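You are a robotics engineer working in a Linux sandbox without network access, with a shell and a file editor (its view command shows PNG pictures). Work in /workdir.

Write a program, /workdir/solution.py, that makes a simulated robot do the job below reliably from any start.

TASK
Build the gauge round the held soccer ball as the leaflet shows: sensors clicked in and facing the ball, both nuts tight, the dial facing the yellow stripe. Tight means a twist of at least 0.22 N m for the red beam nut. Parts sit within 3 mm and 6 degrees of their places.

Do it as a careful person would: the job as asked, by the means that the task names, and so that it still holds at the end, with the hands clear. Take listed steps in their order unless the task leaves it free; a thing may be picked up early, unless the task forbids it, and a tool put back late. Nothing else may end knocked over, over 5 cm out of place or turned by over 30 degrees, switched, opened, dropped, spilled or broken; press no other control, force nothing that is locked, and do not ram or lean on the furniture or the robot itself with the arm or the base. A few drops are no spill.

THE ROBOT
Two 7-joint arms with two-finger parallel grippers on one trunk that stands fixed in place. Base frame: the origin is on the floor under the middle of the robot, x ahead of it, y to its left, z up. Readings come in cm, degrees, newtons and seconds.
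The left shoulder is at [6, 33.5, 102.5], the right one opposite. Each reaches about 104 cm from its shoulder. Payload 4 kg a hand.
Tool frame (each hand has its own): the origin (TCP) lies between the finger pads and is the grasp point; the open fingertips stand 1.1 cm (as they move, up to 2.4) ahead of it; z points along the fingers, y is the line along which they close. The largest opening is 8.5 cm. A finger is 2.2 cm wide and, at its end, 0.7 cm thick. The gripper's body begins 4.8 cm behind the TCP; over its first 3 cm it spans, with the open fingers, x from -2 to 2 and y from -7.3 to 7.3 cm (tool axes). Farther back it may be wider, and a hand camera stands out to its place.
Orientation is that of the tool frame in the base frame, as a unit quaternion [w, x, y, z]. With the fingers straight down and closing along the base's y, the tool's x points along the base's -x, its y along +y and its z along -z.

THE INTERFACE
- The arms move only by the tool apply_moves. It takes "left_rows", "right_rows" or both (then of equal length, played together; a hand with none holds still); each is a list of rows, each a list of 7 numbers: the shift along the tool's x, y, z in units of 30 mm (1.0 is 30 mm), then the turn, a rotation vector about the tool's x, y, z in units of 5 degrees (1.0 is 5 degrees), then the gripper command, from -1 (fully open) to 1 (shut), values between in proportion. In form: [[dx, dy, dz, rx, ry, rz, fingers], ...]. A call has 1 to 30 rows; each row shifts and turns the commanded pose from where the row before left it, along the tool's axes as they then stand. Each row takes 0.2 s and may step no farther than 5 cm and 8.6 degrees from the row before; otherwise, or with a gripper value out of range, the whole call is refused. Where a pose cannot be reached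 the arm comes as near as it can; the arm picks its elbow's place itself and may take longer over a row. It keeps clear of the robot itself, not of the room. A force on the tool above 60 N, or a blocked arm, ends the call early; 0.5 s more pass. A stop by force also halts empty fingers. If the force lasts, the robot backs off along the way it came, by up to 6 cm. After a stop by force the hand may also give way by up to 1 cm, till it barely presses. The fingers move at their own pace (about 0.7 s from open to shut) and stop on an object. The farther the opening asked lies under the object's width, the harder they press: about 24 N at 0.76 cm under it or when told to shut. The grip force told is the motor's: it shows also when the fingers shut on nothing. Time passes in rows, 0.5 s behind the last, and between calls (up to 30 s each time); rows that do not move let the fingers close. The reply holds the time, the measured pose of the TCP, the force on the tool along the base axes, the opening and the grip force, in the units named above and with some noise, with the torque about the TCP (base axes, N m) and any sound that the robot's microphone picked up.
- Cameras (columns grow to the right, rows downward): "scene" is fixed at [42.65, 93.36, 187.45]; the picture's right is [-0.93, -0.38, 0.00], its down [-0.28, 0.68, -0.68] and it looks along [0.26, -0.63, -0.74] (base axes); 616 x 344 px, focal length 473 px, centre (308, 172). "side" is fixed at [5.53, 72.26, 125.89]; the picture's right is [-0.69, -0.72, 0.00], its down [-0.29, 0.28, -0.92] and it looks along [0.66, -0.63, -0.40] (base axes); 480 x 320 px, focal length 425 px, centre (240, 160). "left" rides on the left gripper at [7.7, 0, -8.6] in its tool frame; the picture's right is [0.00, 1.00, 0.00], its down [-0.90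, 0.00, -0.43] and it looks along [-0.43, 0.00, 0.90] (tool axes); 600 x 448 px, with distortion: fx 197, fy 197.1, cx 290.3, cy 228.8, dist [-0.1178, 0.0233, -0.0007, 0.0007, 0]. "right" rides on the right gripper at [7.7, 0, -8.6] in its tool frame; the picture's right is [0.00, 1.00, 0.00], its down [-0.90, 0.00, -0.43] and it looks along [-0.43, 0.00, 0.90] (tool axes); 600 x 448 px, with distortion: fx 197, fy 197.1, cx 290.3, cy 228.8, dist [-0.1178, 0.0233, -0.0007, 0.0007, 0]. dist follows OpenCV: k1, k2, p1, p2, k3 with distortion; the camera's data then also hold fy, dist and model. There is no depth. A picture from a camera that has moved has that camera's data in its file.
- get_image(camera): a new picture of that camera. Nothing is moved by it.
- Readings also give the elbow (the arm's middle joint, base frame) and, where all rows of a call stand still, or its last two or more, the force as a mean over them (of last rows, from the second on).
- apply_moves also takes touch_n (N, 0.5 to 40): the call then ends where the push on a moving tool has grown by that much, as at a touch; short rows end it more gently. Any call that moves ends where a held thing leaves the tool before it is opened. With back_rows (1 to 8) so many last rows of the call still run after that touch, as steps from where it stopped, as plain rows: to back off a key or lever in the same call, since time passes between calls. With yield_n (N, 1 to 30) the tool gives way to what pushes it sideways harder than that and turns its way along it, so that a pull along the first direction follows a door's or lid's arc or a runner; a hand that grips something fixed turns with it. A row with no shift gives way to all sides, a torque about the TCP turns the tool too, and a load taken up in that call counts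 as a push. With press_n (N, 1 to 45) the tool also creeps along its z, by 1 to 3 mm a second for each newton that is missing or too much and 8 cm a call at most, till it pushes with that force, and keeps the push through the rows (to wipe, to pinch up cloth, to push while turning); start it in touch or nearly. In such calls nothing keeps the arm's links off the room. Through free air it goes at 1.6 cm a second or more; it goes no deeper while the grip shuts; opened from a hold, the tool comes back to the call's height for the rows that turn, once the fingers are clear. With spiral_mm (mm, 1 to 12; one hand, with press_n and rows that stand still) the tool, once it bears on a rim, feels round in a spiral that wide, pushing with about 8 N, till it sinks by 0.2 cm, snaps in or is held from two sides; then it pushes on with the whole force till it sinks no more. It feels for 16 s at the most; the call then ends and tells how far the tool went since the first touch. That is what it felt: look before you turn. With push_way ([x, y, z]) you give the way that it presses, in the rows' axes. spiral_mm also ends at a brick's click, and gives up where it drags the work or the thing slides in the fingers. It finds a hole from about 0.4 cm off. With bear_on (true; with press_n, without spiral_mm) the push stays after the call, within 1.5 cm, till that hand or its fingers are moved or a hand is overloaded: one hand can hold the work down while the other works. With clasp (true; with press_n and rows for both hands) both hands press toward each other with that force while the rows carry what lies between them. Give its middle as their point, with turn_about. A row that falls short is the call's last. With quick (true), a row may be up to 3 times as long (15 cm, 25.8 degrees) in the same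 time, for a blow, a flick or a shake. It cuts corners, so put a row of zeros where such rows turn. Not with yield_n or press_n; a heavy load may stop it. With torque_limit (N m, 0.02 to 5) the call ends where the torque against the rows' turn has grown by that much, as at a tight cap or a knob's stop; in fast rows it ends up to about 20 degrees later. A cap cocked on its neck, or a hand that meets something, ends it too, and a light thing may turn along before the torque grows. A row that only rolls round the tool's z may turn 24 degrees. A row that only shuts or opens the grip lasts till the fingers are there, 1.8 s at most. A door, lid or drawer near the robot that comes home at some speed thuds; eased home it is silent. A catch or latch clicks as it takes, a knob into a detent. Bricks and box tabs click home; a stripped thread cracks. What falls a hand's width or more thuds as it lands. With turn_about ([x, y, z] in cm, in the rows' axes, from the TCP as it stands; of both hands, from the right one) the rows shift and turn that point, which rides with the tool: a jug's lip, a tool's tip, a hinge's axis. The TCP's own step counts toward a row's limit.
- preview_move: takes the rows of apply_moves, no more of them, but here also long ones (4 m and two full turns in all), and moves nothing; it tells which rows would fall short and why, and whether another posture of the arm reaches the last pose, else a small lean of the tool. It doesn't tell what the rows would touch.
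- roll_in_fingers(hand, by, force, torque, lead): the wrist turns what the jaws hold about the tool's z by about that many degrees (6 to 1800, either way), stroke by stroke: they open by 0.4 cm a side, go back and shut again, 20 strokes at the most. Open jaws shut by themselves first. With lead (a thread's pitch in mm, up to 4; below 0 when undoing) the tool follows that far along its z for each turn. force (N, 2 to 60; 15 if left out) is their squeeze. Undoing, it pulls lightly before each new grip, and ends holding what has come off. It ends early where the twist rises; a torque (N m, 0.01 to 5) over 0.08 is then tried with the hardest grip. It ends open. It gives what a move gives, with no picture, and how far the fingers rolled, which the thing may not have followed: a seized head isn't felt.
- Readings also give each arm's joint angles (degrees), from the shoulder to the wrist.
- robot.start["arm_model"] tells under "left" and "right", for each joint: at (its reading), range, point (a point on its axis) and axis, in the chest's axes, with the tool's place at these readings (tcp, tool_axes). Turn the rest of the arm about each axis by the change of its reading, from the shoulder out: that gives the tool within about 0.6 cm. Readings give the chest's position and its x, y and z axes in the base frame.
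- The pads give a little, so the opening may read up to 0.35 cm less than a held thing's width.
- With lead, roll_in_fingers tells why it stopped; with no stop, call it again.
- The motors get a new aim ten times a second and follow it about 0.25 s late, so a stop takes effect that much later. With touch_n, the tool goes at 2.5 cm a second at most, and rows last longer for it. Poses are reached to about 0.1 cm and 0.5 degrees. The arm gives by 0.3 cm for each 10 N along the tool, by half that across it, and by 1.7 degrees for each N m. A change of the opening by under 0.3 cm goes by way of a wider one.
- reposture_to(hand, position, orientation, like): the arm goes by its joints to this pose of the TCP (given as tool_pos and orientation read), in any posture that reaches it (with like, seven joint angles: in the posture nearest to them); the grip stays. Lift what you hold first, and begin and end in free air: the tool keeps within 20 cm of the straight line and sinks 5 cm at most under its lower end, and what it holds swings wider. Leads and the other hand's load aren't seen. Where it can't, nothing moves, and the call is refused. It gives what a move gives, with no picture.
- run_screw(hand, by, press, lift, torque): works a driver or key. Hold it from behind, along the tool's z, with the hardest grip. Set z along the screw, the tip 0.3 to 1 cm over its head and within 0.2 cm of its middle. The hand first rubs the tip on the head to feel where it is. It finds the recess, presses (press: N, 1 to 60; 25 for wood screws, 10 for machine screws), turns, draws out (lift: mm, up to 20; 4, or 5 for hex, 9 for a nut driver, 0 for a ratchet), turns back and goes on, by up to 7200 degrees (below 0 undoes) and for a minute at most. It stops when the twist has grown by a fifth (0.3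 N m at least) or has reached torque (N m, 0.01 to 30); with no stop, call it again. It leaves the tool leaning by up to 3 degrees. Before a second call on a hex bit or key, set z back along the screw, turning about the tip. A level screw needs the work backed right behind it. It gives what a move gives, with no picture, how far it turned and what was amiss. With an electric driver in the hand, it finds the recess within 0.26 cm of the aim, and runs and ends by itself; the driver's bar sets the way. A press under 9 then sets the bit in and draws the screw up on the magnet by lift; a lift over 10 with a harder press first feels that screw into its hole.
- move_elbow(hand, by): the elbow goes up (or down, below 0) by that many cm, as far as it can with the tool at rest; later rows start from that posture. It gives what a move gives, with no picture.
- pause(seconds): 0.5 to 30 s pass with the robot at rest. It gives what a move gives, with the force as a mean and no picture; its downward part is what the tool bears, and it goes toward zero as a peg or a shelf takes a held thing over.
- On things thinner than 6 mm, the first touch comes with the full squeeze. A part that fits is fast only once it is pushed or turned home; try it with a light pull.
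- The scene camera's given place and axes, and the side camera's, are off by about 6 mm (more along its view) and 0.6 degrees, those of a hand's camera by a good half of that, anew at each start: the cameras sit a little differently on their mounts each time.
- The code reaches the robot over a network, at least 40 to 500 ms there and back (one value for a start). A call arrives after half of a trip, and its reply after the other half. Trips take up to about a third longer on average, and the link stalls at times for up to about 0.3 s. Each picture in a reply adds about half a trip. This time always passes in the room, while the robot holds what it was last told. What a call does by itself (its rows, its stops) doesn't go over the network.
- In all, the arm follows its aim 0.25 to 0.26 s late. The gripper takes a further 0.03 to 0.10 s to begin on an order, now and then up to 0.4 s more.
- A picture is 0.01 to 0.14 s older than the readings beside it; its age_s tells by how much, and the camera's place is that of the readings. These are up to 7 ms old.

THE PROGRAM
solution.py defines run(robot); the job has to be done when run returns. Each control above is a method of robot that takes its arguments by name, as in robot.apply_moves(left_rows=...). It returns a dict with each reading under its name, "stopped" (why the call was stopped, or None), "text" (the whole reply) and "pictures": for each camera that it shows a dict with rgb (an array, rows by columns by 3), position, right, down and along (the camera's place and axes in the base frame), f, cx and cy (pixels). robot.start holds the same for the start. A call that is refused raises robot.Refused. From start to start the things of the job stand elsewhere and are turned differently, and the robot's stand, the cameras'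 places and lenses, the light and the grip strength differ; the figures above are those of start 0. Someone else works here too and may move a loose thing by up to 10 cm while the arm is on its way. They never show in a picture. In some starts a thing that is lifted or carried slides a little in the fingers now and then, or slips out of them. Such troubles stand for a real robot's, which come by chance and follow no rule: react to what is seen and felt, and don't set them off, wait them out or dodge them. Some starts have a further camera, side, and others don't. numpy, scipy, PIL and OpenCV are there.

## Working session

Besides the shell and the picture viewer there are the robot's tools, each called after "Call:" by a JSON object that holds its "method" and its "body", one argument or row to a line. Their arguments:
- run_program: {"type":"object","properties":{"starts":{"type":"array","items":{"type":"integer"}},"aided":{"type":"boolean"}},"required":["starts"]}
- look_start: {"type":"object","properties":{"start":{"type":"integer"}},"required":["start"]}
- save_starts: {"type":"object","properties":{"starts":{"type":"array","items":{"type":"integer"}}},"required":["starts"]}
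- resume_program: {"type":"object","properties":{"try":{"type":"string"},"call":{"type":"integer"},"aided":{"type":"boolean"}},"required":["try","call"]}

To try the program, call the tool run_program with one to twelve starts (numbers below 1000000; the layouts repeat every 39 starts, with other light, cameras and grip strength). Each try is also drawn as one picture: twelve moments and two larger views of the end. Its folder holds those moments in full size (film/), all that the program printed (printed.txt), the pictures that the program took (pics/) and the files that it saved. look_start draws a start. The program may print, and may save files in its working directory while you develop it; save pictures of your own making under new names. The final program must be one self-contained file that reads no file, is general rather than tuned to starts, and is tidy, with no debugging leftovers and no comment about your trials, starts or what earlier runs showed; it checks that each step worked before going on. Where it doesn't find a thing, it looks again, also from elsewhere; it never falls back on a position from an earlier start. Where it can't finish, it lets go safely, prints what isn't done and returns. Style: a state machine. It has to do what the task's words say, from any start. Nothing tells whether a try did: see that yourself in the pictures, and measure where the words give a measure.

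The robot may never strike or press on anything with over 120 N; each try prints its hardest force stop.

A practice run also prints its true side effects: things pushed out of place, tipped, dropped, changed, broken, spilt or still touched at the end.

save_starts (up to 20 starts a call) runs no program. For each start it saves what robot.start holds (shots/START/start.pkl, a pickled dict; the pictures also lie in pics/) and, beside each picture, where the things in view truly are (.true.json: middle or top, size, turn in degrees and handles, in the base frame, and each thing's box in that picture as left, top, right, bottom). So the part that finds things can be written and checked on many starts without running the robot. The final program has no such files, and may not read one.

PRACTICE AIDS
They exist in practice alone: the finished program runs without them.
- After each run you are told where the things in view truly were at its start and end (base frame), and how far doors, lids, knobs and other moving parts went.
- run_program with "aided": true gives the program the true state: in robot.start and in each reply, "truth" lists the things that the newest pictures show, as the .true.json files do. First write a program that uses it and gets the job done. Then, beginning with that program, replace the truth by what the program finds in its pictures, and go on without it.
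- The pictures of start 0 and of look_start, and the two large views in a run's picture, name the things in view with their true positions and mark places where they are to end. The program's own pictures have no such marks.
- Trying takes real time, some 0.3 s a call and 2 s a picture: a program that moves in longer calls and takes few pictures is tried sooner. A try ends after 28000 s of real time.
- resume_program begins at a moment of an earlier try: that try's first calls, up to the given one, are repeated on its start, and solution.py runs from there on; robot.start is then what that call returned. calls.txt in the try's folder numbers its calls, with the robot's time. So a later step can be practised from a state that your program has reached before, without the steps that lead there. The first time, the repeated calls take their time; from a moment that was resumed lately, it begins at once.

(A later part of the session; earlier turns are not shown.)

```bash
cd /workdir; wc -l src/*; cat src/e_grips.py
```

```text
   233 src/a_geometry.py
   168 src/b_parts.py
   246 src/c_vision.py
   331 src/d_motion.py
   369 src/e_grips.py
   374 src/f_finding.py
   131 src/f_model.py
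   266 src/g_arm.py
   673 src/h_job.py
  2791 total


# --------------------------------------------------------------------------- ways to hold a part

def patch(x0, x1, z0, z1):
    """Sample points on the face that a pad may press on."""
    xs, zs = (np.linspace(a + 0.1, b - 0.1, max(4, round((b - a) / 0.2))) for a, b in ((x0, x1), (z0, z1)))
    return np.array(list(itertools.product(xs, zs)))


def bargains(costs, drawbacks):
    """Those choices that are clearly cheaper than all with a smaller drawback."""
    chosen, least = set(), np.inf
    for i in np.lexsort((costs, np.round(drawbacks / 0.08))):
        if costs[i] < least - 0.07:
            chosen.add(i)
            least = costs[i]
    return chosen


def grips_across(frame, width, face, step=10):
    """Tool poses that close along the frame's y on a face in its x-z plane, each with a cost.

    A grip is the cheaper the wider its contact and the nearer that lies to the face's middle.
    Dearer ones are kept where they reach less far in or less far down.
    """
    middle, size = face.mean(0), np.ptp(face, axis=0) / 2 + 0.1
    depths, offsets = np.array(list(itertools.product(np.geomspace(0.7, 3.7, 16), np.arange(-1.6, 1.7, 0.2)))).T
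    grips = []
    for angle in range(0, 360, step):
        axes = turn(y=angle)
        side, ahead = ((face - middle) @ axes[::2, :3:2][:2]).T
        tips = ahead.min() + depths
        touched = (np.abs(side - offsets[:, None]) < 1.0) & (ahead < tips[:, None] - 0.15)
        share = touched / np.maximum(touched.sum(1, keepdims=True), 1)
        centre = share @ face
        spread = np.sqrt(np.maximum(share @ (face ** 2).sum(1) - (centre ** 2).sum(1), 1e-3))
        costs = 0.8 / spread + np.abs(centre - middle) / size @ [1.2, 0.2] + 0.1 * np.abs(offsets)
        costs[costs > 3.2] = np.inf
        drop = -tips * axes[2, 2] - offsets * axes[2, 0]
        for i in bargains(costs, depths) | bargains(costs, drop):
            tool = frame @ shift(middle[0], 0, middle[1]) @ axes @ shift(offsets[i], 0, tips[i] - fingertip(width))
            grips += [(tool @ flip, width, costs[i]) for flip in spins(180)]
    return grips


class Kind:
    """What there is to know about one sort of part.

    alike are the poses that map it onto itself, and rests those in which it can lie on a bench at
    height 0. Over its seat it is first held at the height hover; rim and home are those of the
    seat's Site, and narrow are grips for a cramped seat.
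    """

    def __init__(self, name, shape, colour, faces, alike, rests, hover, rim, home=0.35, narrow=()):
        self.name, self.shape, self.colour, self.narrow = name, shape, colour, narrow
        self.hover, self.rim, self.home = hover, rim, home
        self.coarse = np.random.default_rng(0).permutation(len(shape.points))[:160]
        self.spots = shape.points[self.coarse[:6]]
        self.extent = np.ptp(shape.points, axis=0)
        self.size = np.linalg.norm(self.extent)
        self.long = self.size > 20
        self.alike = np.array(alike)
        self.balls = shape.balls()
        self.middle = np.average(self.balls[:, :3], 0, self.balls[:, 3] ** 3)
        self.faces = faces
        self.rests = [self.laid(rest) for rest in rests]

    def turned_round(self, pose):
        """The pose in which the part fills nearly the same room, but faces the other way."""
        return pose @ (shift(z=self.extent[2]) @ ON_HEAD if self in (NUT, CARRIER) else turn(z=180))

    def angle(self, pose, other):
        """The least turn that makes the part look the same at two poses."""
        traces = ((pose @ self.alike)[:, :3, :3] * other[:3, :3]).sum((1, 2))
        return math.degrees(math.acos(np.clip((traces.max() - 1) / 2, -1, 1)))

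    def laid(self, pose):
        """The pose moved so that the part's middle is over the origin and it touches height 0."""
        lowest = min((pose @ frame)[2, 3] - sum(self.extents(pose @ frame, half, is_round))
                     for frame, half, is_round in self.shape.boxes)
        return shift(*-carry(pose, self.middle)[:2], -lowest) @ pose

    @staticmethod
    def extents(pose, half, is_round):
        drop = np.abs(pose[2, :3]) * half
        return (math.hypot(*drop[:2]), drop[2]) if is_round else drop

    def usable(self, grips):
        """The tool poses in the part's axes, the widths and the costs of those grips that the part is not in the way of."""
        tools, widths, costs = (np.array(column) for column in zip(*grips))
        itself, clear = Room(self.shape.boxes, []), np.zeros(len(grips), bool)
        for width in set(widths):
            clear[widths == width] = itself.tool_gaps(tools[widths == width], gripper_balls(width + 1)) > 0.25
        return tools[clear], widths[clear], costs[clear]

    def grips(self):
        return self.usable([*self.narrow] + [grip for face in self.faces for grip in grips_across(*face)])

    def over_bench(self, pose):
        """Which of the grips keep the hand over the bench's top with the part at a pose."""
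        tools, widths, _ = self.grips
        heights = (pose @ self.alike)[:, 2] @ tools
        return np.array([(rows[:, :3] @ balls[:3] + rows[:, 3:] - balls[3]).min(1).max() > BENCH_TOP + LEAST_GAP
                         for rows, balls in zip(heights, (gripper_balls(width).T for width in widths))])

    def as_it_lies(self, pose):
        """A stand-in for the part at a pose, with grips from all round that need not meet its faces squarely."""
        grips = []
        for slide, spin in itertools.product((-7, 0, 7) if self.long else [0], spins(15)[:12]):
            spot = self.middle + slide * np.eye(3)[self.extent.argmax()]
            frame = inverse(pose) @ moved_to(spin, carry(pose, spot))
            points = carry(inverse(frame), self.shape.points)
            points = points[np.linalg.norm(points, axis=1) < (4 if self.long else np.inf)]
            low, high = points.min(0), points.max(0)
            width, face = round(high[1] - low[1], 1), patch(-0.6, 0.6, low[2], high[2])
            if width < WIDEST - 1.2:
                grips += [(tool, width, cost + width / 2 + abs(slide) / 7)
                          for tool, _, cost in grips_across(frame @ shift(y=(low[1] + high[1]) / 2), width, face)
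                          if (pose @ tool)[2, 2] < 0.2]
        twin = copy.copy(self)
        twin.alike, twin.grips = np.eye(4)[None], self.usable(grips)
        return twin


AS_BUILT, ON_SIDE, ON_BACK, ON_FRONT, ON_HEAD = np.eye(4), turn(x=90), turn(y=-90), turn(y=90), turn(x=180)
ACROSS_X, ACROSS_Y = turn(z=90), np.eye(4)

# By an upper corner, which keeps the knuckles clear of the ball and the post.
CORNER_GRIPS = [(turn(z=side) @ shift(-0.9, 0, SENSOR_HEIGHT) @ aim(0, pitch, camera_up)
                 @ shift(offset if camera_up else -offset, 0, 1.3 - fingertip(2.4)), 2.4, 1.2 - offset)
                for side in (90, -90) for pitch, offset in ((40, 0), (35, -0.15), (30, -0.3), (25, -0.45))
                for camera_up in (True, False)]

SPACER_RIM = POST_LENGTH - SOCKET_HEIGHT
CARRIER_RIM = SPACER_RIM - SPACER_HEIGHT
DIAL_RIM = POST_LENGTH + BEAM_THICKNESS + FLANGE_HEIGHT - BALL_HEIGHT - BALL_RADIUS     # when its tip reaches the ball

POST = Kind("post", post_shape(), "grey", [(ACROSS_Y, 3.0, patch(-1.5, 1.5, z - 2, z + 2)) for z in (12, 14)],
            spins(90), [ON_SIDE], SOCKET_HEIGHT + 3, SOCKET_HEIGHT, 1.0)
SPACER = Kind("spacer", spacer_shape(), "blue", [(ACROSS_Y, 4.0, patch(-2, 2, 0, 6))],
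              spins(90), [AS_BUILT, ON_SIDE], SPACER_RIM + STUD_LENGTH + 2.5, SPACER_RIM)
CARRIER = Kind("carrier", carrier_shape(), "orange",
               [(ACROSS_Y, 4.4, patch(-2.2, 2.2, 0, 2.6)), (shift(z=1.3) @ ON_SIDE, 2.6, patch(1.6, 4.4, -1.4, 1.4), 30),
                (shift(1.8) @ ACROSS_X, 7.96, patch(-1.4, 1.4, 0, 2.6), 15)],
               [AS_BUILT], [AS_BUILT, ON_BACK, ON_HEAD, ON_SIDE, ON_SIDE @ ON_HEAD],
               CARRIER_RIM + STUD_LENGTH + 2.5, CARRIER_RIM)
SENSOR = Kind("sensor", sensor_shape(), "black",
              [(ACROSS_X, 2.4, patch(-0.9, 0.9, 0, 3.2)), (ACROSS_Y, 1.8, patch(-1.2, 1.2, 0, 3.2))],
              [AS_BUILT], [ON_SIDE, ON_SIDE @ turn(z=180), AS_BUILT, ON_HEAD, ON_BACK, ON_FRONT],
              PEG_LENGTH + 0.45, PEG_LENGTH, 0.8, CORNER_GRIPS)
BEAM = Kind("beam", beam_shape(), "grey", [(ACROSS_Y, 3.0, patch(-2, 2, 0, 1.6), 5)],
            spins(180), [AS_BUILT, ON_SIDE], STUD_LENGTH + 1.0, STUD_LENGTH, 0.5)
NUT = Kind("nut", nut_shape(), "red", [(ACROSS_Y, 3.4, patch(-0.5, 0.5, 0.2, NUT_HEIGHT))],
           spins(15), [AS_BUILT, ON_SIDE, ON_HEAD], STUD_LENGTH - BEAM_THICKNESS + 1.5, STUD_LENGTH - BEAM_THICKNESS, 0.97)
BUSH = Kind("bush", bush_shape(), "yellow", [(ACROSS_Y, 2.6, patch(-0.5, 0.5, -0.3, 0.7))],
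            spins(15), [AS_BUILT, ON_HEAD, turn(x=70)], BUSH_SHANK + 1.5, BUSH_SHANK, 0.8)
DIAL = Kind("dial", dial_shape(), "black or white",
            [(ACROSS_Y, 5.6, patch(-1, 1, DIAL_MIDDLE - 1.6, DIAL_MIDDLE + 0.2)),
             (ACROSS_X, 2.0, patch(-1.8, 1.8, DIAL_MIDDLE - 1.8, DIAL_MIDDLE + 1.8))],
            [AS_BUILT], [ON_BACK, ON_FRONT], DIAL_RIM + 1.5, DIAL_RIM, 0.6)
LEAFLET = Kind("leaflet", leaflet_shape(), "grey", [], [AS_BUILT], [], 0, 0)


# --------------------------------------------------------------------------- planning a move

STAND_OFF = 8.0         # how far the open hand stands back from a part
LEAST_GAP = 0.1
SLACKS = (0.9, 0.5, 0.2)


def straight_up(height):
    return np.array([[0, 0, height]], float)


class Site:
    """Poses at which a part may be taken or left. lead are the shifts by which it gets free of them.

    On its way down the part can bear on a rim at the height rim, and is in once it is under the
    height home. stroke is how far the hand must be able to turn it clockwise there. At a cramped
    site only the part's narrow grips will do, and they go with less than the usual clearance.
    """

    def __init__(self, poses, lead, room, rim=0.0, home=0.35, stroke=0, cramped=False):
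        self.poses, self.lead, self.room = np.reshape(poses, (-1, 4, 4)), lead, room
        self.rim, self.home, self.stroke, self.cramped = rim, home, stroke, cramped

    def but(self, **changes):
        return Site(**{**vars(self), **changes})


class Stance:
    """How one arm holds a part at a site, and how its hand comes and goes.

    The open hand moves between tool and back, the loaded one between tool and top.
    """

    def __init__(self, site, part, grip, opening, way, cost):
        self.site, self.part, self.grip, self.opening, self.cost = site, part, grip, opening, cost
        self.tool = part @ grip
        self.back = shift(*way * STAND_OFF) @ self.tool
        self.lead = [shift(*offset) @ self.tool for offset in site.lead]
        self.top = self.lead[-1]
        self.postures = None

    def path(self, loaded):
        """The tool's poses here, when the hand comes loaded or empty."""
        turned = [self.part @ turn(z=-angle) @ self.grip for angle in range(15, self.site.stroke + 1, 15)]
        return along([*self.lead[::-1], self.tool, *turned, *turned[::-1], self.tool, self.back] if loaded
                     else [self.back, self.tool, *self.lead], 4)

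    def settle(self, chain, loaded):
        """Finds the postures in which the arm can arrive, easiest first; tells whether there are any."""
        path = self.path(loaded)
        postures, strains = (value[0] for value in chain.rough_postures(path[:1]))
        fair = np.isfinite(strains)
        if fair.any():
            trail, worst = chain.trace(postures[fair], path, self.site.room, leaving=False)
            total = worst + strains[fair]
            order = np.argsort(total)[:np.isfinite(total).sum()]
            if len(order):
                self.postures, self.last_postures, self.strain = trail[0, order], trail[-1, order], worst[order[0]]
        return self.postures is not None


def tight(gaps):
    return np.where(gaps > LEAST_GAP, 1.2 * ramp(gaps, 0.8, 0) ** 2 + 0.2 * ramp(gaps, ROOMY, 0), np.inf)


class Options:
    """The cost of each wanted grip of a part, for each of its like poses, at one site with one arm."""

    def __init__(self, kind, site, chain, wanted=True, grips=None):
        self.kind, self.site = kind, site
        self.grips, widths, self.grip_costs = grips or kind.grips
        self.parts = (site.poses[:, None] @ kind.alike).reshape(-1, 4, 4)
        self.costs = np.full((len(self.grips), len(self.parts)), np.inf, np.float32)
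        self.exits = {}     # for each grip and pose, how far the fingers open and which way the hand draws back
        wanted = wanted & (np.arange(len(widths)) < (len(kind.narrow) if site.cramped else np.inf))
        for width in set(widths[wanted]):
            rows, columns = np.nonzero(np.outer(wanted & (widths == width), np.ones(len(self.parts), bool)))
            for first in range(0, len(rows), 3000):
                self.rate(rows[first:first + 3000], columns[first:first + 3000], width, chain)
        self.costs = np.max([np.roll(self.costs, steps, 1) for steps in range(site.stroke // 15 + 1)], 0)

    def rate(self, rows, columns, width, chain):
        room, lead, leeway = self.site.room, self.site.lead, 0.4 * self.site.cramped
        tools, costs = self.parts[columns] @ self.grips[rows], np.zeros(len(rows))

        def keep(more):
            nonlocal rows, columns, tools, costs
            fair = np.isfinite(more)
            rows, columns, tools, costs = rows[fair], columns[fair], tools[fair], (costs + more)[fair]
            return fair

        lower_finger = tools[:, 2, 3] + fingertip(width) * tools[:, 2, 2] - (width / 2 + 0.7) * np.abs(tools[:, 2, 1])
        keep(np.where(lower_finger > BENCH_TOP, 0, np.inf))
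        keep(0.5 * ramp(tools[:, 2, 0], 0, -0.5))      # the camera sees less from under the hand
        keep(self.site.stroke / 25 * np.hypot(*tools[:, :2, 2].T) ** 2)     # a leaning hand swings wide
        wrists = tools[:, :3, 3] - chain.hand * tools[:, :3, 2]
        reach = np.linalg.norm(wrists - chain.shoulder, axis=1)
        cramp = 1.5 * ramp(wrists[:, 0] - STAND_OFF * tools[:, 0, 2], 27, 17)       # the wrist comes near the trunk
        keep(np.where((reach < chain.upper + chain.fore) & (wrists[:, 2] > BENCH_TOP), cramp, np.inf))
        for offset in (lead[-1], np.zeros(3)):
            keep(chain.rough_postures(shift(*offset) @ tools)[1].min(1, initial=np.inf) / 2)
        shut, gaps = gripper_balls(width), np.full(len(tools), ROOMY)
        for moved in along([np.eye(4)] + [shift(*offset) for offset in lead], 2.5):
            gaps = np.minimum(gaps, room.tool_gaps(moved @ tools, shut) + leeway)
            gaps = gaps[keep(np.where(gaps > LEAST_GAP, 0, np.inf))]
        best, openings, ways = np.full(len(tools), np.inf), np.zeros(len(tools)), np.zeros((len(tools), 3))
        for slack, upward in itertools.product(SLACKS, (0, 1, 8)):
            opening, way = min(width + 2 * slack, WIDEST), unit(upward * UP - tools[:, :3, 2])
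            reach = np.linalg.norm(tools[:, :3, 3] - chain.hand * tools[:, :3, 2] + STAND_OFF * way - chain.shoulder, axis=1)
            penalty = 0.5 / (opening - width) + 0.03 * min(upward, 3) + ramp(reach - chain.upper - chain.fore, -5, 0)
            trying = np.flatnonzero(best > tight(gaps) + penalty)
            least = gaps[trying]
            for distance in (0, 1.2, 2.5, 4, 6, STAND_OFF):
                moved = tools[trying]
                moved[:, :3, 3] += distance * way[trying]
                least = np.minimum(least, room.tool_gaps(moved, gripper_balls(opening)) + leeway)
                better = tight(least) + penalty[trying] < best[trying]
                trying, least = trying[better], least[better]
            best[trying], openings[trying], ways[trying] = tight(least) + penalty[trying], opening, way[trying]
        self.costs[rows, columns] = costs + best
        self.exits.update(zip(zip(rows, columns), zip(openings, ways)))

    @property
    def least(self):
        return self.costs.min(1)

    def cheapest_grips(self, count=14):
        """The cheapest grips, at most two for each way of pointing the tool."""
        totals, wanted = self.grip_costs + self.least, np.zeros(len(self.grips), bool)
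        for row in np.argsort(totals)[:np.isfinite(totals).sum()]:
            same = np.abs(self.grips[wanted, :3, :3] - self.grips[row, :3, :3]).max((1, 2)) < 0.01
            wanted[row] = same.sum() < 2 and wanted.sum() < count
        return wanted

    def by_pose(self):
        """For each of the site's poses, the cost of each grip there."""
        return self.costs.reshape(len(self.grips), len(self.site.poses), -1).min(2).T

    def stances(self, row, most=3):
        for column in np.argsort(self.costs[row])[:most]:
            if np.isfinite(self.costs[row, column]):
                yield Stance(self.site, self.parts[column], self.grips[row], *self.exits[row, column],
                             float(self.costs[row, column]))


class Move:
    """One arm takes a part with one grip from one stance to another. In a loose grip the part may turn as the fingers close."""

    def __init__(self, arm, part, width, take, leave, cost, loose):
        self.arm, self.part, self.width, self.take, self.leave, self.cost = arm, part, width, take, leave, cost
        self.loose = loose
        self.rows = self.postures = self.strain = None

    @property
    def path(self):
        return [*self.take.path(False), *self.rows, *self.leave.path(True)]

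    def resembles(self, other):
        distance, angle = apart(self.take.tool, other.take.tool)
        return self.arm is other.arm and distance < 1 and angle < 8

    def price(self):
        """Finds the way between the stances and the postures to begin in, and adds the way's risk to the cost."""
        take, leave = self.take, self.leave
        balls = loaded_balls(self.width, self.part.kind, inverse(take.grip))
        for rows, strains in ways(self.arm.chain, take.site.room, balls, take.top, leave.top,
                                  take.last_postures, leave.path(True), loaded=True):
            strains = strains + 0.02 * np.arange(len(strains))
            if strains.min() < max(take.strain, leave.strain) + 1.0:
                order = np.argsort(strains)[:(strains < strains.min() + 0.5).sum()]
                self.rows, self.postures, self.strain = rows, take.postures[order], strains.min()
                return self.cost + 0.3 * drop_risk(rows[:, :3, 3], take.site.room.balls[0]).sum()
        return np.inf


def best_of(moves, rivals, tries=10):
    """Of the cheapest few moves for which there is a way, the one with the lowest price; None if there is none."""
    moves = sorted(moves, key=lambda move: move.cost)[:tries]
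    passable = itertools.islice((move for move in moves if move.price < np.inf), rivals)
    return min(passable, key=lambda move: move.price, default=None)


def loaded_balls(opening, kind, held):
    """The hand and the part in it as balls in tool axes."""
    return np.r_[gripper_balls(round(opening, 1)), np.c_[carry(held, kind.balls[:, :3]), kind.balls[:, 3]]]


def moves_between(arm, part, source, target, tries=14):
    """The cheapest moves between the Options at two sites."""
    grips, widths, grip_costs = source.kind.grips
    totals, moves = grip_costs + source.least + target.least, []
    for _ in range(tries):
        row = totals.argmin()
        if not np.isfinite(totals[row]) or len({id(move.take) for move in moves}) >= 4:
            break
        totals[np.abs(grips[:, :3, :3] - grips[row, :3, :3]).max((1, 2)) < 0.01] = np.inf
        takes = [stance for stance in source.stances(row) if stance.settle(arm.chain, False)]
        leaves = [stance for stance in target.stances(row) if takes and stance.settle(arm.chain, True)]
        for take, leave in itertools.product(takes, leaves):
            turning = apart(take.top, leave.top)[1]
            cost = grip_costs[row] + take.cost + leave.cost + (take.strain + leave.strain) / 2 + turning / 200
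            moves.append(Move(arm, part, widths[row], take, leave, cost, source.kind is not part.kind))
    return moves
```

```bash
cd /workdir; cat src/f_finding.py src/f_model.py
```

```text
# --------------------------------------------------------------------------- finding things

CELL = 0.5
CHART = np.stack(np.meshgrid(np.arange(BENCH_FRONT, BENCH_BACK + 10, CELL), np.arange(BENCH_RIGHT, BENCH_LEFT, CELL),
                             indexing="ij"), -1)


def on_bench(points, margin=0.0):
    x, y = points[..., 0], points[..., 1]
    return (x > BENCH_FRONT + margin) & (x < BENCH_BACK + 10) & (y > BENCH_RIGHT + margin) & (y < BENCH_LEFT - margin)


def wood_tint(views):
    """The bench's colour in one camera: the warmer half of what lies where the bench is."""
    samples = []
    for view in views:
        rows, columns = (index[::40] for index in np.nonzero(view.open_pixels()))
        samples.append(view.tints()[rows, columns][on_bench(view.on_level(np.c_[columns, rows], BENCH_TOP), 2)])
    samples = np.concatenate(samples)
    warmth = samples[:, 1] + samples[:, 2]
    return np.median(samples[warmth > np.median(warmth)], 0)


def tint_at(views, colour, points):
    """The mean likeness to a colour of what the views show at some points."""
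    values = [read_pixels(view.likeness(colour), view.project(points)[0][None])[0, view.in_plain_sight(points)]
              for view in views]
    return np.concatenate(values + [[0.0]]).mean()


def find_stripe(views):
    """The base's rough pose from its yellow stripe, or None."""
    top = BENCH_TOP + PLATE_THICKNESS
    points = np.concatenate([view.on_level(np.argwhere(view.likeness("yellow") * view.open_pixels() > 0.5)[:, ::-1], top)
                             for view in views if (view.likeness("yellow") > 0.5).any()] + [np.zeros((0, 3))])
    points = np.unique(np.round(points[on_bench(points), :2] * 4), axis=0) / 4
    if len(points) < 60:
        return None
    pairs = points[DICE.integers(len(points), size=(300, 2))]
    across = unit(pairs[:, 0] - pairs[:, 1])[:, ::-1] * [1, -1]
    near = np.abs(((points - pairs[:, :1]) * across[:, None]).sum(2)) < 0.7
    points = points[near[(near.sum(1) * across.any(1)).argmax()]]
    way = np.linalg.svd(points - points.mean(0), full_matrices=False)[2][0]
    places = np.sort((points - points.mean(0)) @ way)
    start = places[(np.searchsorted(places, places + 40.5) - np.arange(len(places))).argmax()]
    end = places[places < start + 40.5][-1]
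    if end - start < 37:
        return None
    middle = shift(*(points.mean(0) + way * (start + end) / 2), top) @ turn(z=math.degrees(math.atan2(way[1], way[0])))
    plate = np.array([[-3.5, y, 0] for y in (-21, -14, -12, 12, 14, 21)])
    return max((middle @ turn(z=side) @ shift(5.5) for side in (90, -90)),
               key=lambda pose: tint_at(views, "grey", carry(pose, plate)))


def calibrate(views, base):
    """The base's exact pose, or None. Each lens learns how it really sits on its gripper.

    The base's edges give a first fit; the cameras' own open fingers then sharpen it.
    """
    place, ball = Freedom(np.zeros(6), np.zeros(3)).mover(base), carry(base, BALL_HEIGHT * UP)
    lenses = list(dict.fromkeys(view.lens for view in views))
    spread = np.array([1, 1, 0.05, 0.02, 0.02, 2] + [0.4, 0.4, 0.4, 0.5, 0.5, 0.5] * len(lenses))
    plates, pads = [], []
    for i, lens in enumerate(lenses, 1):
        def mount(values, i=i, given=lens.given):
            return given @ nudge(values[6 * i:6 * i + 6])
        plates.append([Sighting(view, BASE, place, ball=ball, mount=mount) for view in views if view.lens is lens])
        pads.append([PadSighting(view, mount) for view in views if view.lens is lens])
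    values = np.zeros(len(spread))
    for _ in range(6):
        values = Fit(sum(plates, []), spread, values, (8, 7, 6, 5, 4, 3, 2, 2)).values
        values = Fit(sum(plates + pads, []), spread, values, (6, 5, 4, 3, 2, 2, 1.5)).values
        supports = [np.concatenate([sighting.hits(values) for sighting in group]).mean() for group in plates + pads]
        LOG("calib", values, np.array(supports), six(place(values)))  # dev
        if min(supports[:len(lenses)]) > 0.65 and min(supports[len(lenses):]) > 0.8:
            for lens, group in zip(lenses, pads):
                lens.mount = group[0].mount(values)
            Lens.gripper_mask.cache_clear()
            return place(values)
        values = values + DICE.normal(0, spread / 5)
    return None


def resemblance(view, shown, kind, poses, reach):
    """For each pose, summed over its edges in sight: how well they show, and their number.

    An edge counts for its contrast, a silhouette also for the part's colour ending there.
    reach is in pixels to either side.
    """
    shape, some, eye = kind.shape, kind.coarse, view.camera[:3, 3]
    eyes = np.einsum("nij,ni->nj", poses[:, :3, :3], eye - poses[:, :3, 3])
    toward = unit(eyes[:, None] - shape.points[some])
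    a, b = (toward * shape.normals_a[some]).sum(2), (toward * shape.normals_b[some]).sum(2)
    pose, edge = np.nonzero((a * b < 0) | ((np.minimum(a, b) > 0.2) & (shape.kinds[some] == Shape.OUTLINE)))
    silhouette, sample = (a * b < 0)[pose, edge], some[edge]
    out = np.cross(shape.tangents[sample], toward[pose, edge])
    out *= np.sign((out * (shape.normals_a + shape.normals_b)[sample]).sum(1) + 1e-9)[:, None]
    to_camera = (inverse(view.camera) @ poses)[pose]
    points = np.einsum("nij,nj->ni", to_camera[:, :3, :3], shape.points[sample]) + to_camera[:, :3, 3]
    pixels, inside = view.lens.project(points)
    step = reach * unit(view.lens.project(points + 0.05 * np.einsum("nij,nj->ni", to_camera[:, :3, :3], out))[0] - pixels)

    def read(image, side):
        columns, rows = np.clip(np.round(pixels + side * step), 0, view.lens.size - 1).astype(int).T
        return image[rows, columns]

    likeness = view.likeness(kind.colour)
    weight = inside * read(shown, 1) * read(shown, -1)
    contrast = ramp(np.linalg.norm(read(view.smooth, 1) - read(view.smooth, -1), axis=1), 8, 40)
    colour = read(likeness, -1) - 0.7 * read(likeness, 1)
    merit = np.where(silhouette, 0.3 * contrast + 0.7 * colour, contrast * 0.8)
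    sums, counts = np.bincount(pose, weight * merit, len(poses)), np.bincount(pose, weight, len(poses))
    pixels, inside = view.project(carry(poses, shape.telltales[:, :3]))
    columns, rows = np.moveaxis(np.clip(np.round(pixels), 0, view.lens.size - 1).astype(int), -1, 0)
    weight = 3 * inside * shown[rows, columns]
    return sums + (weight * (0.3 + (likeness[rows, columns] - 0.5) * shape.telltales[:, 3])).sum(1), counts + weight.sum(1)


def jostle(poses, pivot, frame, spread):
    """Each pose moved by chance along the frame's axes and turned about its pivot."""
    steps = DICE.normal(size=(len(poses), 6)) * spread
    turns = Rotation.from_rotvec(steps[:, 3:] @ frame[:3, :3].T, degrees=True).as_matrix()
    pivots, moved = carry(poses, pivot[None])[:, 0], poses.copy()
    moved[:, :3, :3] = turns @ poses[:, :3, :3]
    moved[:, :3, 3] = pivots + steps[:, :3] @ frame[:3, :3].T - moved[:, :3, :3] @ pivot
    return moved


class Freedom:
    """How far a part's pose may be off, along and about a frame's axes, round a pivot in the part."""

    def __init__(self, spread, pivot, frame=np.eye(4)):
        self.spread, self.pivot, self.frame = np.array(spread, float), np.asarray(pivot, float), frame

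    def mover(self, pose):
        at = self.frame.copy()
        at[:3, 3] = carry(pose, self.pivot)
        rest = inverse(at) @ pose
        return lambda values: at @ nudge(values[:6]) @ rest

    def spreads_between(self, pose, other):
        """How far apart two poses are, counted in spreads, by the widest gap."""
        at = moved_to(self.frame, carry(pose, self.pivot))
        step = inverse(at) @ other @ inverse(pose) @ at
        return (np.abs(np.r_[step[:3, 3], rotation_vector(step)]) / (self.spread + [0.1, 0.1, 0.1, 1, 1, 1])).max()


def lying(kind, pose=None):
    """The freedom of a part that rests on something level. An upright round part keeps its turn."""
    keeps_turn = pose is not None and len(kind.alike) > 4 and abs(pose[2, 2]) > 0.95
    return Freedom([0.7, 0.7, 0.02, 0.1, 0.1, 0.01 if keeps_turn else min(20, 90 / kind.size)], kind.middle)


def propped(kind, pose, scale=1.0):
    """The freedom of a part that may also lean, or lie higher or lower."""
    lean_by = min(8, 40 / kind.size)
    return Freedom(np.array([0.4, 0.4, 0.4, lean_by, lean_by, lying(kind, pose).spread[5] / 2]) * scale, kind.middle)


def seated(kind):
    """The freedom of a part that its seat guides."""
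    lean_by = min(2, 25 / kind.size)
    return Freedom([0.2, 0.2, 0.4, lean_by, lean_by, min(lying(kind, AS_BUILT).spread[5], 2)], kind.middle)


def gripped(kind, tool, held, scale=1.0):
    """The freedom of a part that may have slid between the pads. The dial may also roll on them."""
    aside, roll = (0.1, 2) if kind is DIAL else (0.03, 0.3)
    return Freedom([0.3 * scale, aside, 0.3 * scale, roll, 3 * scale, roll], inverse(held)[:3, 3], tool)


class Match:
    """A part's pose that fits some views, and how sure it is."""

    def __init__(self, pose, fit, score):
        self.pose, self.score = pose, score
        self.support, self.count, self.samples = fit.support, fit.count, fit.samples
        self.merit = (self.support + score) / 2

    @property
    def sure(self):
        return self.count >= 25 and self.support > 0.4 and self.merit > 0.5

    @property
    def likely(self):
        """Enough for a part that is where it was thought to be."""
        return self.sure or (self.count >= 12 and self.support > 0.65)

    @property
    def refuted(self):
        return self.samples >= 40 and self.merit < 0.28


class Search:
    """Looks for one kind of part in some views; boxes and the ball are known things in them."""

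    def __init__(self, views, kind, boxes, ball):
        self.views, self.kind, self.ball = views, kind, ball
        self.blockers = Solids(boxes) if boxes else None
        self.shown = [view.open_pixels() for view in views]

    def scores(self, poses, reach):
        totals, spots = np.zeros((2, len(poses))), carry(poses, self.kind.spots)
        for view, shown in zip(self.views, self.shown):
            pixels, inside = view.project(spots)
            columns, rows = np.moveaxis(np.clip(pixels, 0, view.lens.size - 1).astype(int), -1, 0)
            seen = (inside * shown[rows, columns]).any(1)
            if seen.any():
                totals[:, seen] += resemblance(view, shown, self.kind, poses[seen], reach)
        return totals[0] / (totals[1] + 8)

    def chart(self, height):
        """The bench from above: how well the views agree on the part's colour at a height."""
        points = np.c_[CHART.reshape(-1, 2), np.full(CHART.size // 2, height)]
        sums, counts = np.zeros((2, len(points)))
        for view, shown in zip(self.views, self.shown):
            pixels, inside = view.project(points)
            columns, rows = np.round(pixels[inside]).astype(int).T
            sums[inside] += shown[rows, columns] * view.likeness(self.kind.colour)[rows, columns]
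            counts[inside] += shown[rows, columns]
        return (sums / (counts + 0.1)).reshape(CHART.shape[:2]).astype(np.float32)

    def proposals(self, rest):
        """Poses of one rest whose footprint covers the colour on the chart, with none round it."""
        kind, poses, merits = self.kind, [], []
        chart, half = self.chart(carry(rest, kind.middle)[2]), int((kind.size / 2 + 3) / CELL)
        for spin in spins(2 if kind.long else 15):
            inside = np.zeros((2 * half + 1,) * 2, np.float32)
            for (x, y, _), radius in zip(carry(spin @ rest, kind.balls[:, :3]) / CELL + half, kind.balls[:, 3] / CELL):
                cv2.circle(inside, (round(y), round(x)), round(radius - 0.3), 1, -1)
            ring = cv2.dilate(inside, np.ones((11, 11))) - cv2.dilate(inside, np.ones((7, 7)))
            cover = cv2.filter2D(chart, -1, inside / inside.sum() - 0.7 * ring / ring.sum(), borderType=cv2.BORDER_CONSTANT)
            rows, columns = np.nonzero((cover > 0.15) & (cover >= cv2.dilate(cover, np.ones((5, 5)))))
            poses += [shift(*place) @ spin @ rest for place in CHART[rows, columns]]
            merits += list(cover[rows, columns])
        return [poses[i] for i in np.argsort(merits)[::-1][:300]]

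    def breed(self, poses, freedom, families=6):
        """Improves the best few unlike poses by trial, from coarse to fine."""
        scores, heads = self.scores(poses, 4), []
        middles = carry(poses, self.kind.middle[None])[:, 0]
        while len(heads) < families and scores.max(initial=0) > 0.15:
            best = scores.argmax()
            heads.append(poses[best])
            turned = np.abs(poses[:, :3, :3] - poses[best, :3, :3]).max((1, 2)) > 0.5
            away = np.abs((middles - middles[best]) @ poses[best, :3, :3])
            scores[(away < np.maximum(self.kind.extent / 2, 1.5)).all(1) & (~turned | self.kind.long)] = 0
        heads = np.reshape(heads, (-1, 4, 4))
        for scale, reach in ((1, 4), (0.7, 3), (0.4, 3), (0.25, 2), (0.12, 1.5)):
            if len(heads):
                young = jostle(np.repeat(heads, 60, 0), freedom.pivot, freedom.frame, freedom.spread * scale)
                young[::60] = heads
                heads = young[self.scores(young, reach).reshape(-1, 60).argmax(1) + 60 * np.arange(len(heads))]
        return heads

    def fit(self, pose, freedom, reaches=(3, 2, 2)):
        place = freedom.mover(pose)
        fit = Fit([Sighting(view, self.kind.shape, place, self.blockers, self.ball) for view in self.views],
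                  freedom.spread, reaches=reaches)
        pose = place(fit.values)
        return Match(pose, fit, self.scores(pose[None], 2)[0])

    def near(self, pose, freedom):
        """The part where it is thought to be, or as far from there as its freedom lets it be."""
        def worth(match):
            return match.merit - 0.025 * min(freedom.spreads_between(pose, match.pose), 3) ** 2

        match = self.fit(pose, freedom, (4, 3, 2, 2))
        if match.count < 25 or match.support < 0.85:
            tries = jostle(np.tile(pose, (500, 1, 1)), freedom.pivot, freedom.frame, freedom.spread)
            bred = self.breed(tries, Freedom(freedom.spread / 2, freedom.pivot, freedom.frame), 2)
            others = [self.fit(other, freedom) for other in (*bred, *tries[np.argsort(-self.scores(tries, 3))[:4]])]
            match = max([match] + [other for other in others if other.support > match.support - 0.08
                                   and worth(other) > worth(match) + 0.03], key=worth)
        if self.facing(match.pose) < -1:
            match = self.fit(self.kind.turned_round(match.pose), freedom)
        return self.fit(self.rolled(match.pose, 30), freedom) if self.kind is DIAL else match

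    def leave_out(self, boxes):
        """Keeps the search off the pixels that show the ball, the next table or some known things."""
        self.shown = [view.open_pixels([*boxes, NEXT_TABLE], self.ball) for view in self.views]

    def anywhere(self, rests):
        """The best match among the part's poses at rest, wherever on the bench it is."""
        freedom = lying(self.kind)
        poses = np.reshape([pose for rest in rests for pose in self.proposals(rest)], (-1, 4, 4))
        heads = self.breed(poses, freedom, 4 + 2 * len(rests))
        heads = heads[on_bench(carry(heads, self.kind.middle[None])[:, 0], 1.5)]
        scores = self.scores(heads, 2)
        rivals = [heads[i] for i in np.argsort(-scores)[:3 + len(rests) // 3] if scores[i] > scores.max() - 0.2]
        matches = [self.fit(pose, freedom) for rival in rivals for pose in self.variants(rival)]
        return max(matches, key=lambda match: match.merit + 0.04 * match.pose[2, 2], default=None)

    def variants(self, pose):
        """Settles what a fit leaves open: which way a part faces, and where a long part's ends may be."""
        pose = self.fit(pose, lying(self.kind)).pose
        if self.kind is DIAL and lean(pose) > 45:
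            pose = self.rolled(pose, 180)
        if self.kind is CARRIER:        # its square sleeve fits four ways
            poses = pose @ spins(90)
            pose = poses[self.scores(poses, 2).argmax()]
        if self.kind is DIAL or abs(self.facing(pose)) > 1:
            return [pose if self.facing(pose) >= 0 else self.kind.turned_round(pose)]
        middle, way = shift(*carry(pose, self.kind.middle)), pose[:3, self.kind.extent.argmax()]
        poses = np.array([shift(*way * slide) @ middle @ spin @ inverse(middle) @ pose for spin in spins(180)
                          for slide in (np.arange(-8, 8, 0.2) if self.kind.long else [0])])
        pose = poses[self.scores(poses, 2).argmax()]
        return [shift(*way * slide) @ pose for slide in ((-0.6, 0, 0.6) if self.kind.long else [0])]

    def rolled(self, dial, most):
        """The dial turned in its round case, by most or less, so that its pale knob and stem lie where they show."""
        poses = np.array([dial @ shift(z=DIAL_MIDDLE) @ turn(x=roll) @ shift(z=-DIAL_MIDDLE) for roll in np.arange(-most, most, 0.5)])
        heights, across = (-3, -2, -1, 0.5, DIAL_MIDDLE + 3.5, DIAL_MIDDLE + 3.85), (-0.75, -0.25, 0, 0.25, 0.75)
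        points = carry(poses, np.array([[0, y, z] for z in heights for y in across])).reshape(-1, 3)
        case, scores = Solids(placed(dial, DIAL.shape.boxes[:1])), np.zeros(len(poses))
        for view in self.views:
            seen = view.in_plain_sight(points, self.blockers, self.ball) & ~case.hide(points, view.camera[:3, 3], 0.0)
            pale = read_pixels(view.likeness("pale"), view.project(points)[0][None]).reshape(len(poses), -1, len(across))
            scores += (pale @ [-0.5, 1 / 3, 1 / 3, 1 / 3, -0.5] * seen.reshape(pale.shape).all(2)).sum(1)
        return poses[np.convolve(scores, np.hanning(11), "same").argmax()] if scores.max() > 0.6 else dial

    def facing(self, pose):
        """Over 1 where a part plainly faces the way that its pose has it, under -1 where it faces back."""
        shows = {DIAL: self.face_shows, SENSOR: self.arrow_shows, NUT: self.collar_shows, CARRIER: self.socket_shows}
        return sum(shows[self.kind](view, pose) for view in self.views) if self.kind in shows else 0.0

    def light_on_rings(self, view, frame, radii):
        """The log brightness round some rings in a frame's x-y plane, wherever all of them are in sight."""
        rings = carry(frame, np.array([[*point, 0] for radius in radii for point in circle(radius, sides=24)]))
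        seen = view.in_plain_sight(rings, self.blockers, self.ball).reshape(len(radii), -1).all(0)
        return np.log(read_pixels(view.smooth, view.project(rings)[0][None])[0].sum(1) + 10).reshape(len(radii), -1)[:, seen]

    def collar_shows(self, view, nut):
        """Compares the side of the nut that is in view with its plain top or its collar, which has a shadow round it."""
        eye = carry(inverse(nut), view.camera[:3, 3])
        radii = COLLAR_RADIUS + np.array([-0.12, 0.12, 0.23, 0.47])
        light = self.light_on_rings(view, nut @ shift(z=NUT_HEIGHT * (eye[2] > 0)), radii)
        if light.shape[1] < 8 or np.linalg.norm(eye) > 25 or abs(unit(eye)[2]) < 0.8:
            return 0.0
        step = np.median(light[0] - light[1]) - np.median(light[2] - light[3])
        return np.sign(eye[2]) * (0.05 - step) / 0.03

    def socket_shows(self, view, carrier):
        """Compares the side of the carrier's arm that is in view with its top, which has the dark socket, or its underside."""
        eye = carry(inverse(carrier @ shift(SENSOR_REACH, 0, CARRIER_HEIGHT / 2)), view.camera[:3, 3])
        light = self.light_on_rings(view, carrier @ shift(SENSOR_REACH, 0, CARRIER_HEIGHT * (eye[2] > 0)), (0.3, 1.05))
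        if light.shape[1] < 16 or np.linalg.norm(eye) > 50 or abs(unit(eye)[2]) < 0.35:
            return 0.0
        return np.sign(eye[2]) * min((np.median(light[1]) - light[0].min() - 0.25) / 0.1, 2.5)

    def face_shows(self, view, dial):
        """Compares the side of the dial that is in view with its white face or its dark back."""
        slant = unit(carry(inverse(dial), view.camera[:3, 3]) - DIAL_MIDDLE * UP)[0]
        points = carry(dial, np.array([[np.sign(slant), y, DIAL_MIDDLE + z] for y, z in circle(1.4, sides=12)]))
        white = read_pixels(view.likeness("pale"), view.project(points)[0][None])[0] - 0.4
        return -slant * ramp(abs(slant), 0.1, 0.3) * white[view.in_plain_sight(points, self.blockers, self.ball)].sum()

    def arrow_shows(self, view, sensor):
        """Compares the top of the sensor with its white arrow, pointing either way."""
        x, y = (grid.ravel() for grid in np.meshgrid(np.linspace(-1, 1, 21), np.linspace(-0.7, 0.7, 15)))
        points = carry(sensor, np.c_[x, y, np.full(len(x), SENSOR_HEIGHT + 0.05)])
        seen = view.in_plain_sight(points, self.blockers, self.ball)
        if seen.mean() < 0.6 or unit(view.camera[:3, 3] - points[0]) @ sensor[:3, 2] < 0.25:
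            return 0.0
        light = read_pixels(view.smooth[..., 1], view.project(points[seen])[0][None])[0]
        slides = np.array(list(itertools.product(np.arange(-0.4, 0.41, 0.1), np.arange(-0.3, 0.31, 0.1))))
        fits = []
        for sign in (1, -1):
            ahead, aside = sign * x[seen] - slides[:, :1], np.abs(y[seen] - slides[:, 1:])
            arrow = ramp(np.minimum(ahead + 0.42, 0.37 * (1.15 - ahead) - 0.93 * aside), -0.12, 0.12)
            fits.append((unit(arrow - arrow.mean(1, keepdims=True)) @ unit(light - light.mean())).max())
        return 20 * (fits[0] - fits[1]) * ramp(max(fits), 0.6, 0.8)


# --------------------------------------------------------------------------- what is where

BLOCK_TOP = BENCH_TOP + BLOCK_HEIGHT
SEARCH_ORDER = (BEAM, POST, SPACER, CARRIER, NUT, BUSH, DIAL, SENSOR)      # what is found masks later searches


def in_block(pose):
    return lean(pose) < 15 and abs(pose[2, 3] - BLOCK_TOP) < 1


def is_platform(pose, half, is_round):
    """Whether a box is one that small parts may stand on, as the block and the plate are."""
    return half.prod() > 50 and lean(pose) < 5 and not is_round


class Part:
    """One of the gauge's parts; its pose is None while it is held or not known."""

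    def __init__(self, kind):
        self.kind, self.pose, self.last_seen = kind, None, None
        self.level = True       # whether it rests flat on something level
        self.fast = False       # whether it has clicked in or been tightened
        self.built = False
        self.hole = None        # where it stood in the block
        self.views = []         # those that show it where it now is

    @property
    def middle(self):
        return carry(self.pose, self.kind.middle)

    def freedom(self, pose):
        return lying(self.kind, pose) if self.level else propped(self.kind, pose, 0.5)

    def note_hole(self):
        if self.kind in (SENSOR, DIAL) and in_block(self.pose):
            self.hole = self.pose

    def forget(self, place=None):
        self.last_seen = self.middle if place is None else place
        self.pose, self.views = None, []


class Bench:
    """What is known of the things on the bench."""

    def __init__(self, kinds):
        self.parts = [Part(kind) for kind in sorted(kinds, key=SEARCH_ORDER.index)]
        self.base = self.block = self.leaflet = None

    @property
    def ball(self):
        return carry(self.base, BALL_HEIGHT * UP)

    def things(self, without=None):
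        """The boxes of all that is known on the bench."""
        known = [(self.base, BASE), (self.block, BLOCK), (self.leaflet, LEAFLET.shape)]
        known += [(part.pose, part.kind.shape) for part in self.parts if part is not without]
        return [solid for pose, shape in known if pose is not None for solid in placed(pose, shape.boxes)]

    def room(self, without=None, balls=()):
        """What there is to keep clear of; the middle of the bench while the ball is not found."""
        if self.base is None:
            return Room(FURNITURE + [box(BENCH_FRONT + 8, BENCH_BACK, -30, 10, BENCH_TOP, BENCH_TOP + 28)], balls)
        return Room(FURNITURE + self.things(without), [[*self.ball, BALL_RADIUS], *balls])

    def search(self, views, part):
        return Search(views, part.kind, self.things(part), self.ball)

    def find(self, part, views):
        """Looks for a part in some views: first as it is delivered, then however it may have come to lie."""
        kind, search = part.kind, self.search(views, part)
        search.leave_out([solid for solid in self.things(part) if kind.long or not is_platform(*solid)])
        rests = [raised(rest, BENCH_TOP) for rest in kind.rests]
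        if kind in (SENSOR, DIAL):
            rests.insert(0, shift(*-kind.middle[:2], BLOCK_TOP))
        match, part.level = search.anywhere(rests[:1]) if part.last_seen is None else None, True
        if not (match and match.sure):
            match = search.anywhere(rests + [raised(rest, PLATE_THICKNESS) for rest in rests])
            leaning = match and search.near(match.pose, propped(kind, match.pose, 2))
            DEV.found(part, match); DEV.found(part, leaning)  # dev
            if leaning and leaning.merit > match.merit + 0.08:
                match, part.level = leaning, False
        DEV.found(part, match)  # dev
        if match and match.sure:
            part.pose = match.pose
            part.note_hole()
            self.place_block()

    def find_leaflet(self, views):
        """Looks for the leaflet at the back of the bench's left half, or near where it last stood."""
        if self.leaflet is None:
            middle, spans = shift(BENCH_BACK + 2, BENCH_LEFT / 2, BENCH_TOP), (9, 12, 4)
        else:
            middle, spans = self.leaflet, (3, 3, 2)
        poses = np.array([middle @ shift(x, y) @ turn(z=3 * yaw)
                          for x, y, yaw in itertools.product(*(range(-span, span + 1) for span in spans))])
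        search = Search(views, LEAFLET, [], self.ball)
        match = search.fit(poses[search.scores(poses, 4).argmax()], lying(LEAFLET), (10, 8, 6, 5, 4, 3, 2, 2))
        LOG("leaflet", six(match.pose), match.support, match.count, match.score)  # dev
        if match.sure and match.support > 0.7:
            self.leaflet = match.pose

    def place_block(self):
        """The block stands under the dial, and runs from there to the sensors."""
        standing = {part.kind: part.pose for part in self.parts if part.pose is not None and in_block(part.pose)}
        if DIAL in standing:
            end = standing[DIAL] @ turn(z=-90)
            if SENSOR in standing:
                x, y, _ = end[:3, 3] - standing[SENSOR][:3, 3]
                end = moved_to(turn(z=math.degrees(math.atan2(y, x))), end[:3, 3])
            self.block = end @ shift(-DIAL_HOLE)

    def review(self, view):
        """Forgets the loose parts that a view shows to be gone from their places; tells whether there are any."""
        near = [part for part in self.parts if part.pose is not None and not part.built
                and np.linalg.norm(part.middle - view.camera[:3, 3]) < 35]
        gone = [part for part in near if self.search([view], part).fit(part.pose, part.freedom(part.pose)).refuted]
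        DEV.review(self, view, near)  # dev
        for part in gone:
            part.forget()
        return bool(gone)

    def free_places(self, part, kind, rest, clearance=1.5):
        """Poses of one rest in which a part could be set down."""
        yaws = spins(30)[:max(1, 12 // len(kind.alike)) if rest[2, 2] > 0.99 else 12]
        spots = itertools.product((68, 74) if kind.long else (58, 62, 68, 75), range(-54, 40, 7))
        poses = np.array([shift(x, y, BENCH_TOP) @ yaw @ rest for x, y in spots for yaw in yaws])
        poses = poses[on_bench(carry(poses, kind.balls[:, :3]), 2).all(1)]
        return poses[Room(self.things(part), [*self.ball, BALL_RADIUS]).tool_gaps(poses, kind.balls) > clearance]
```

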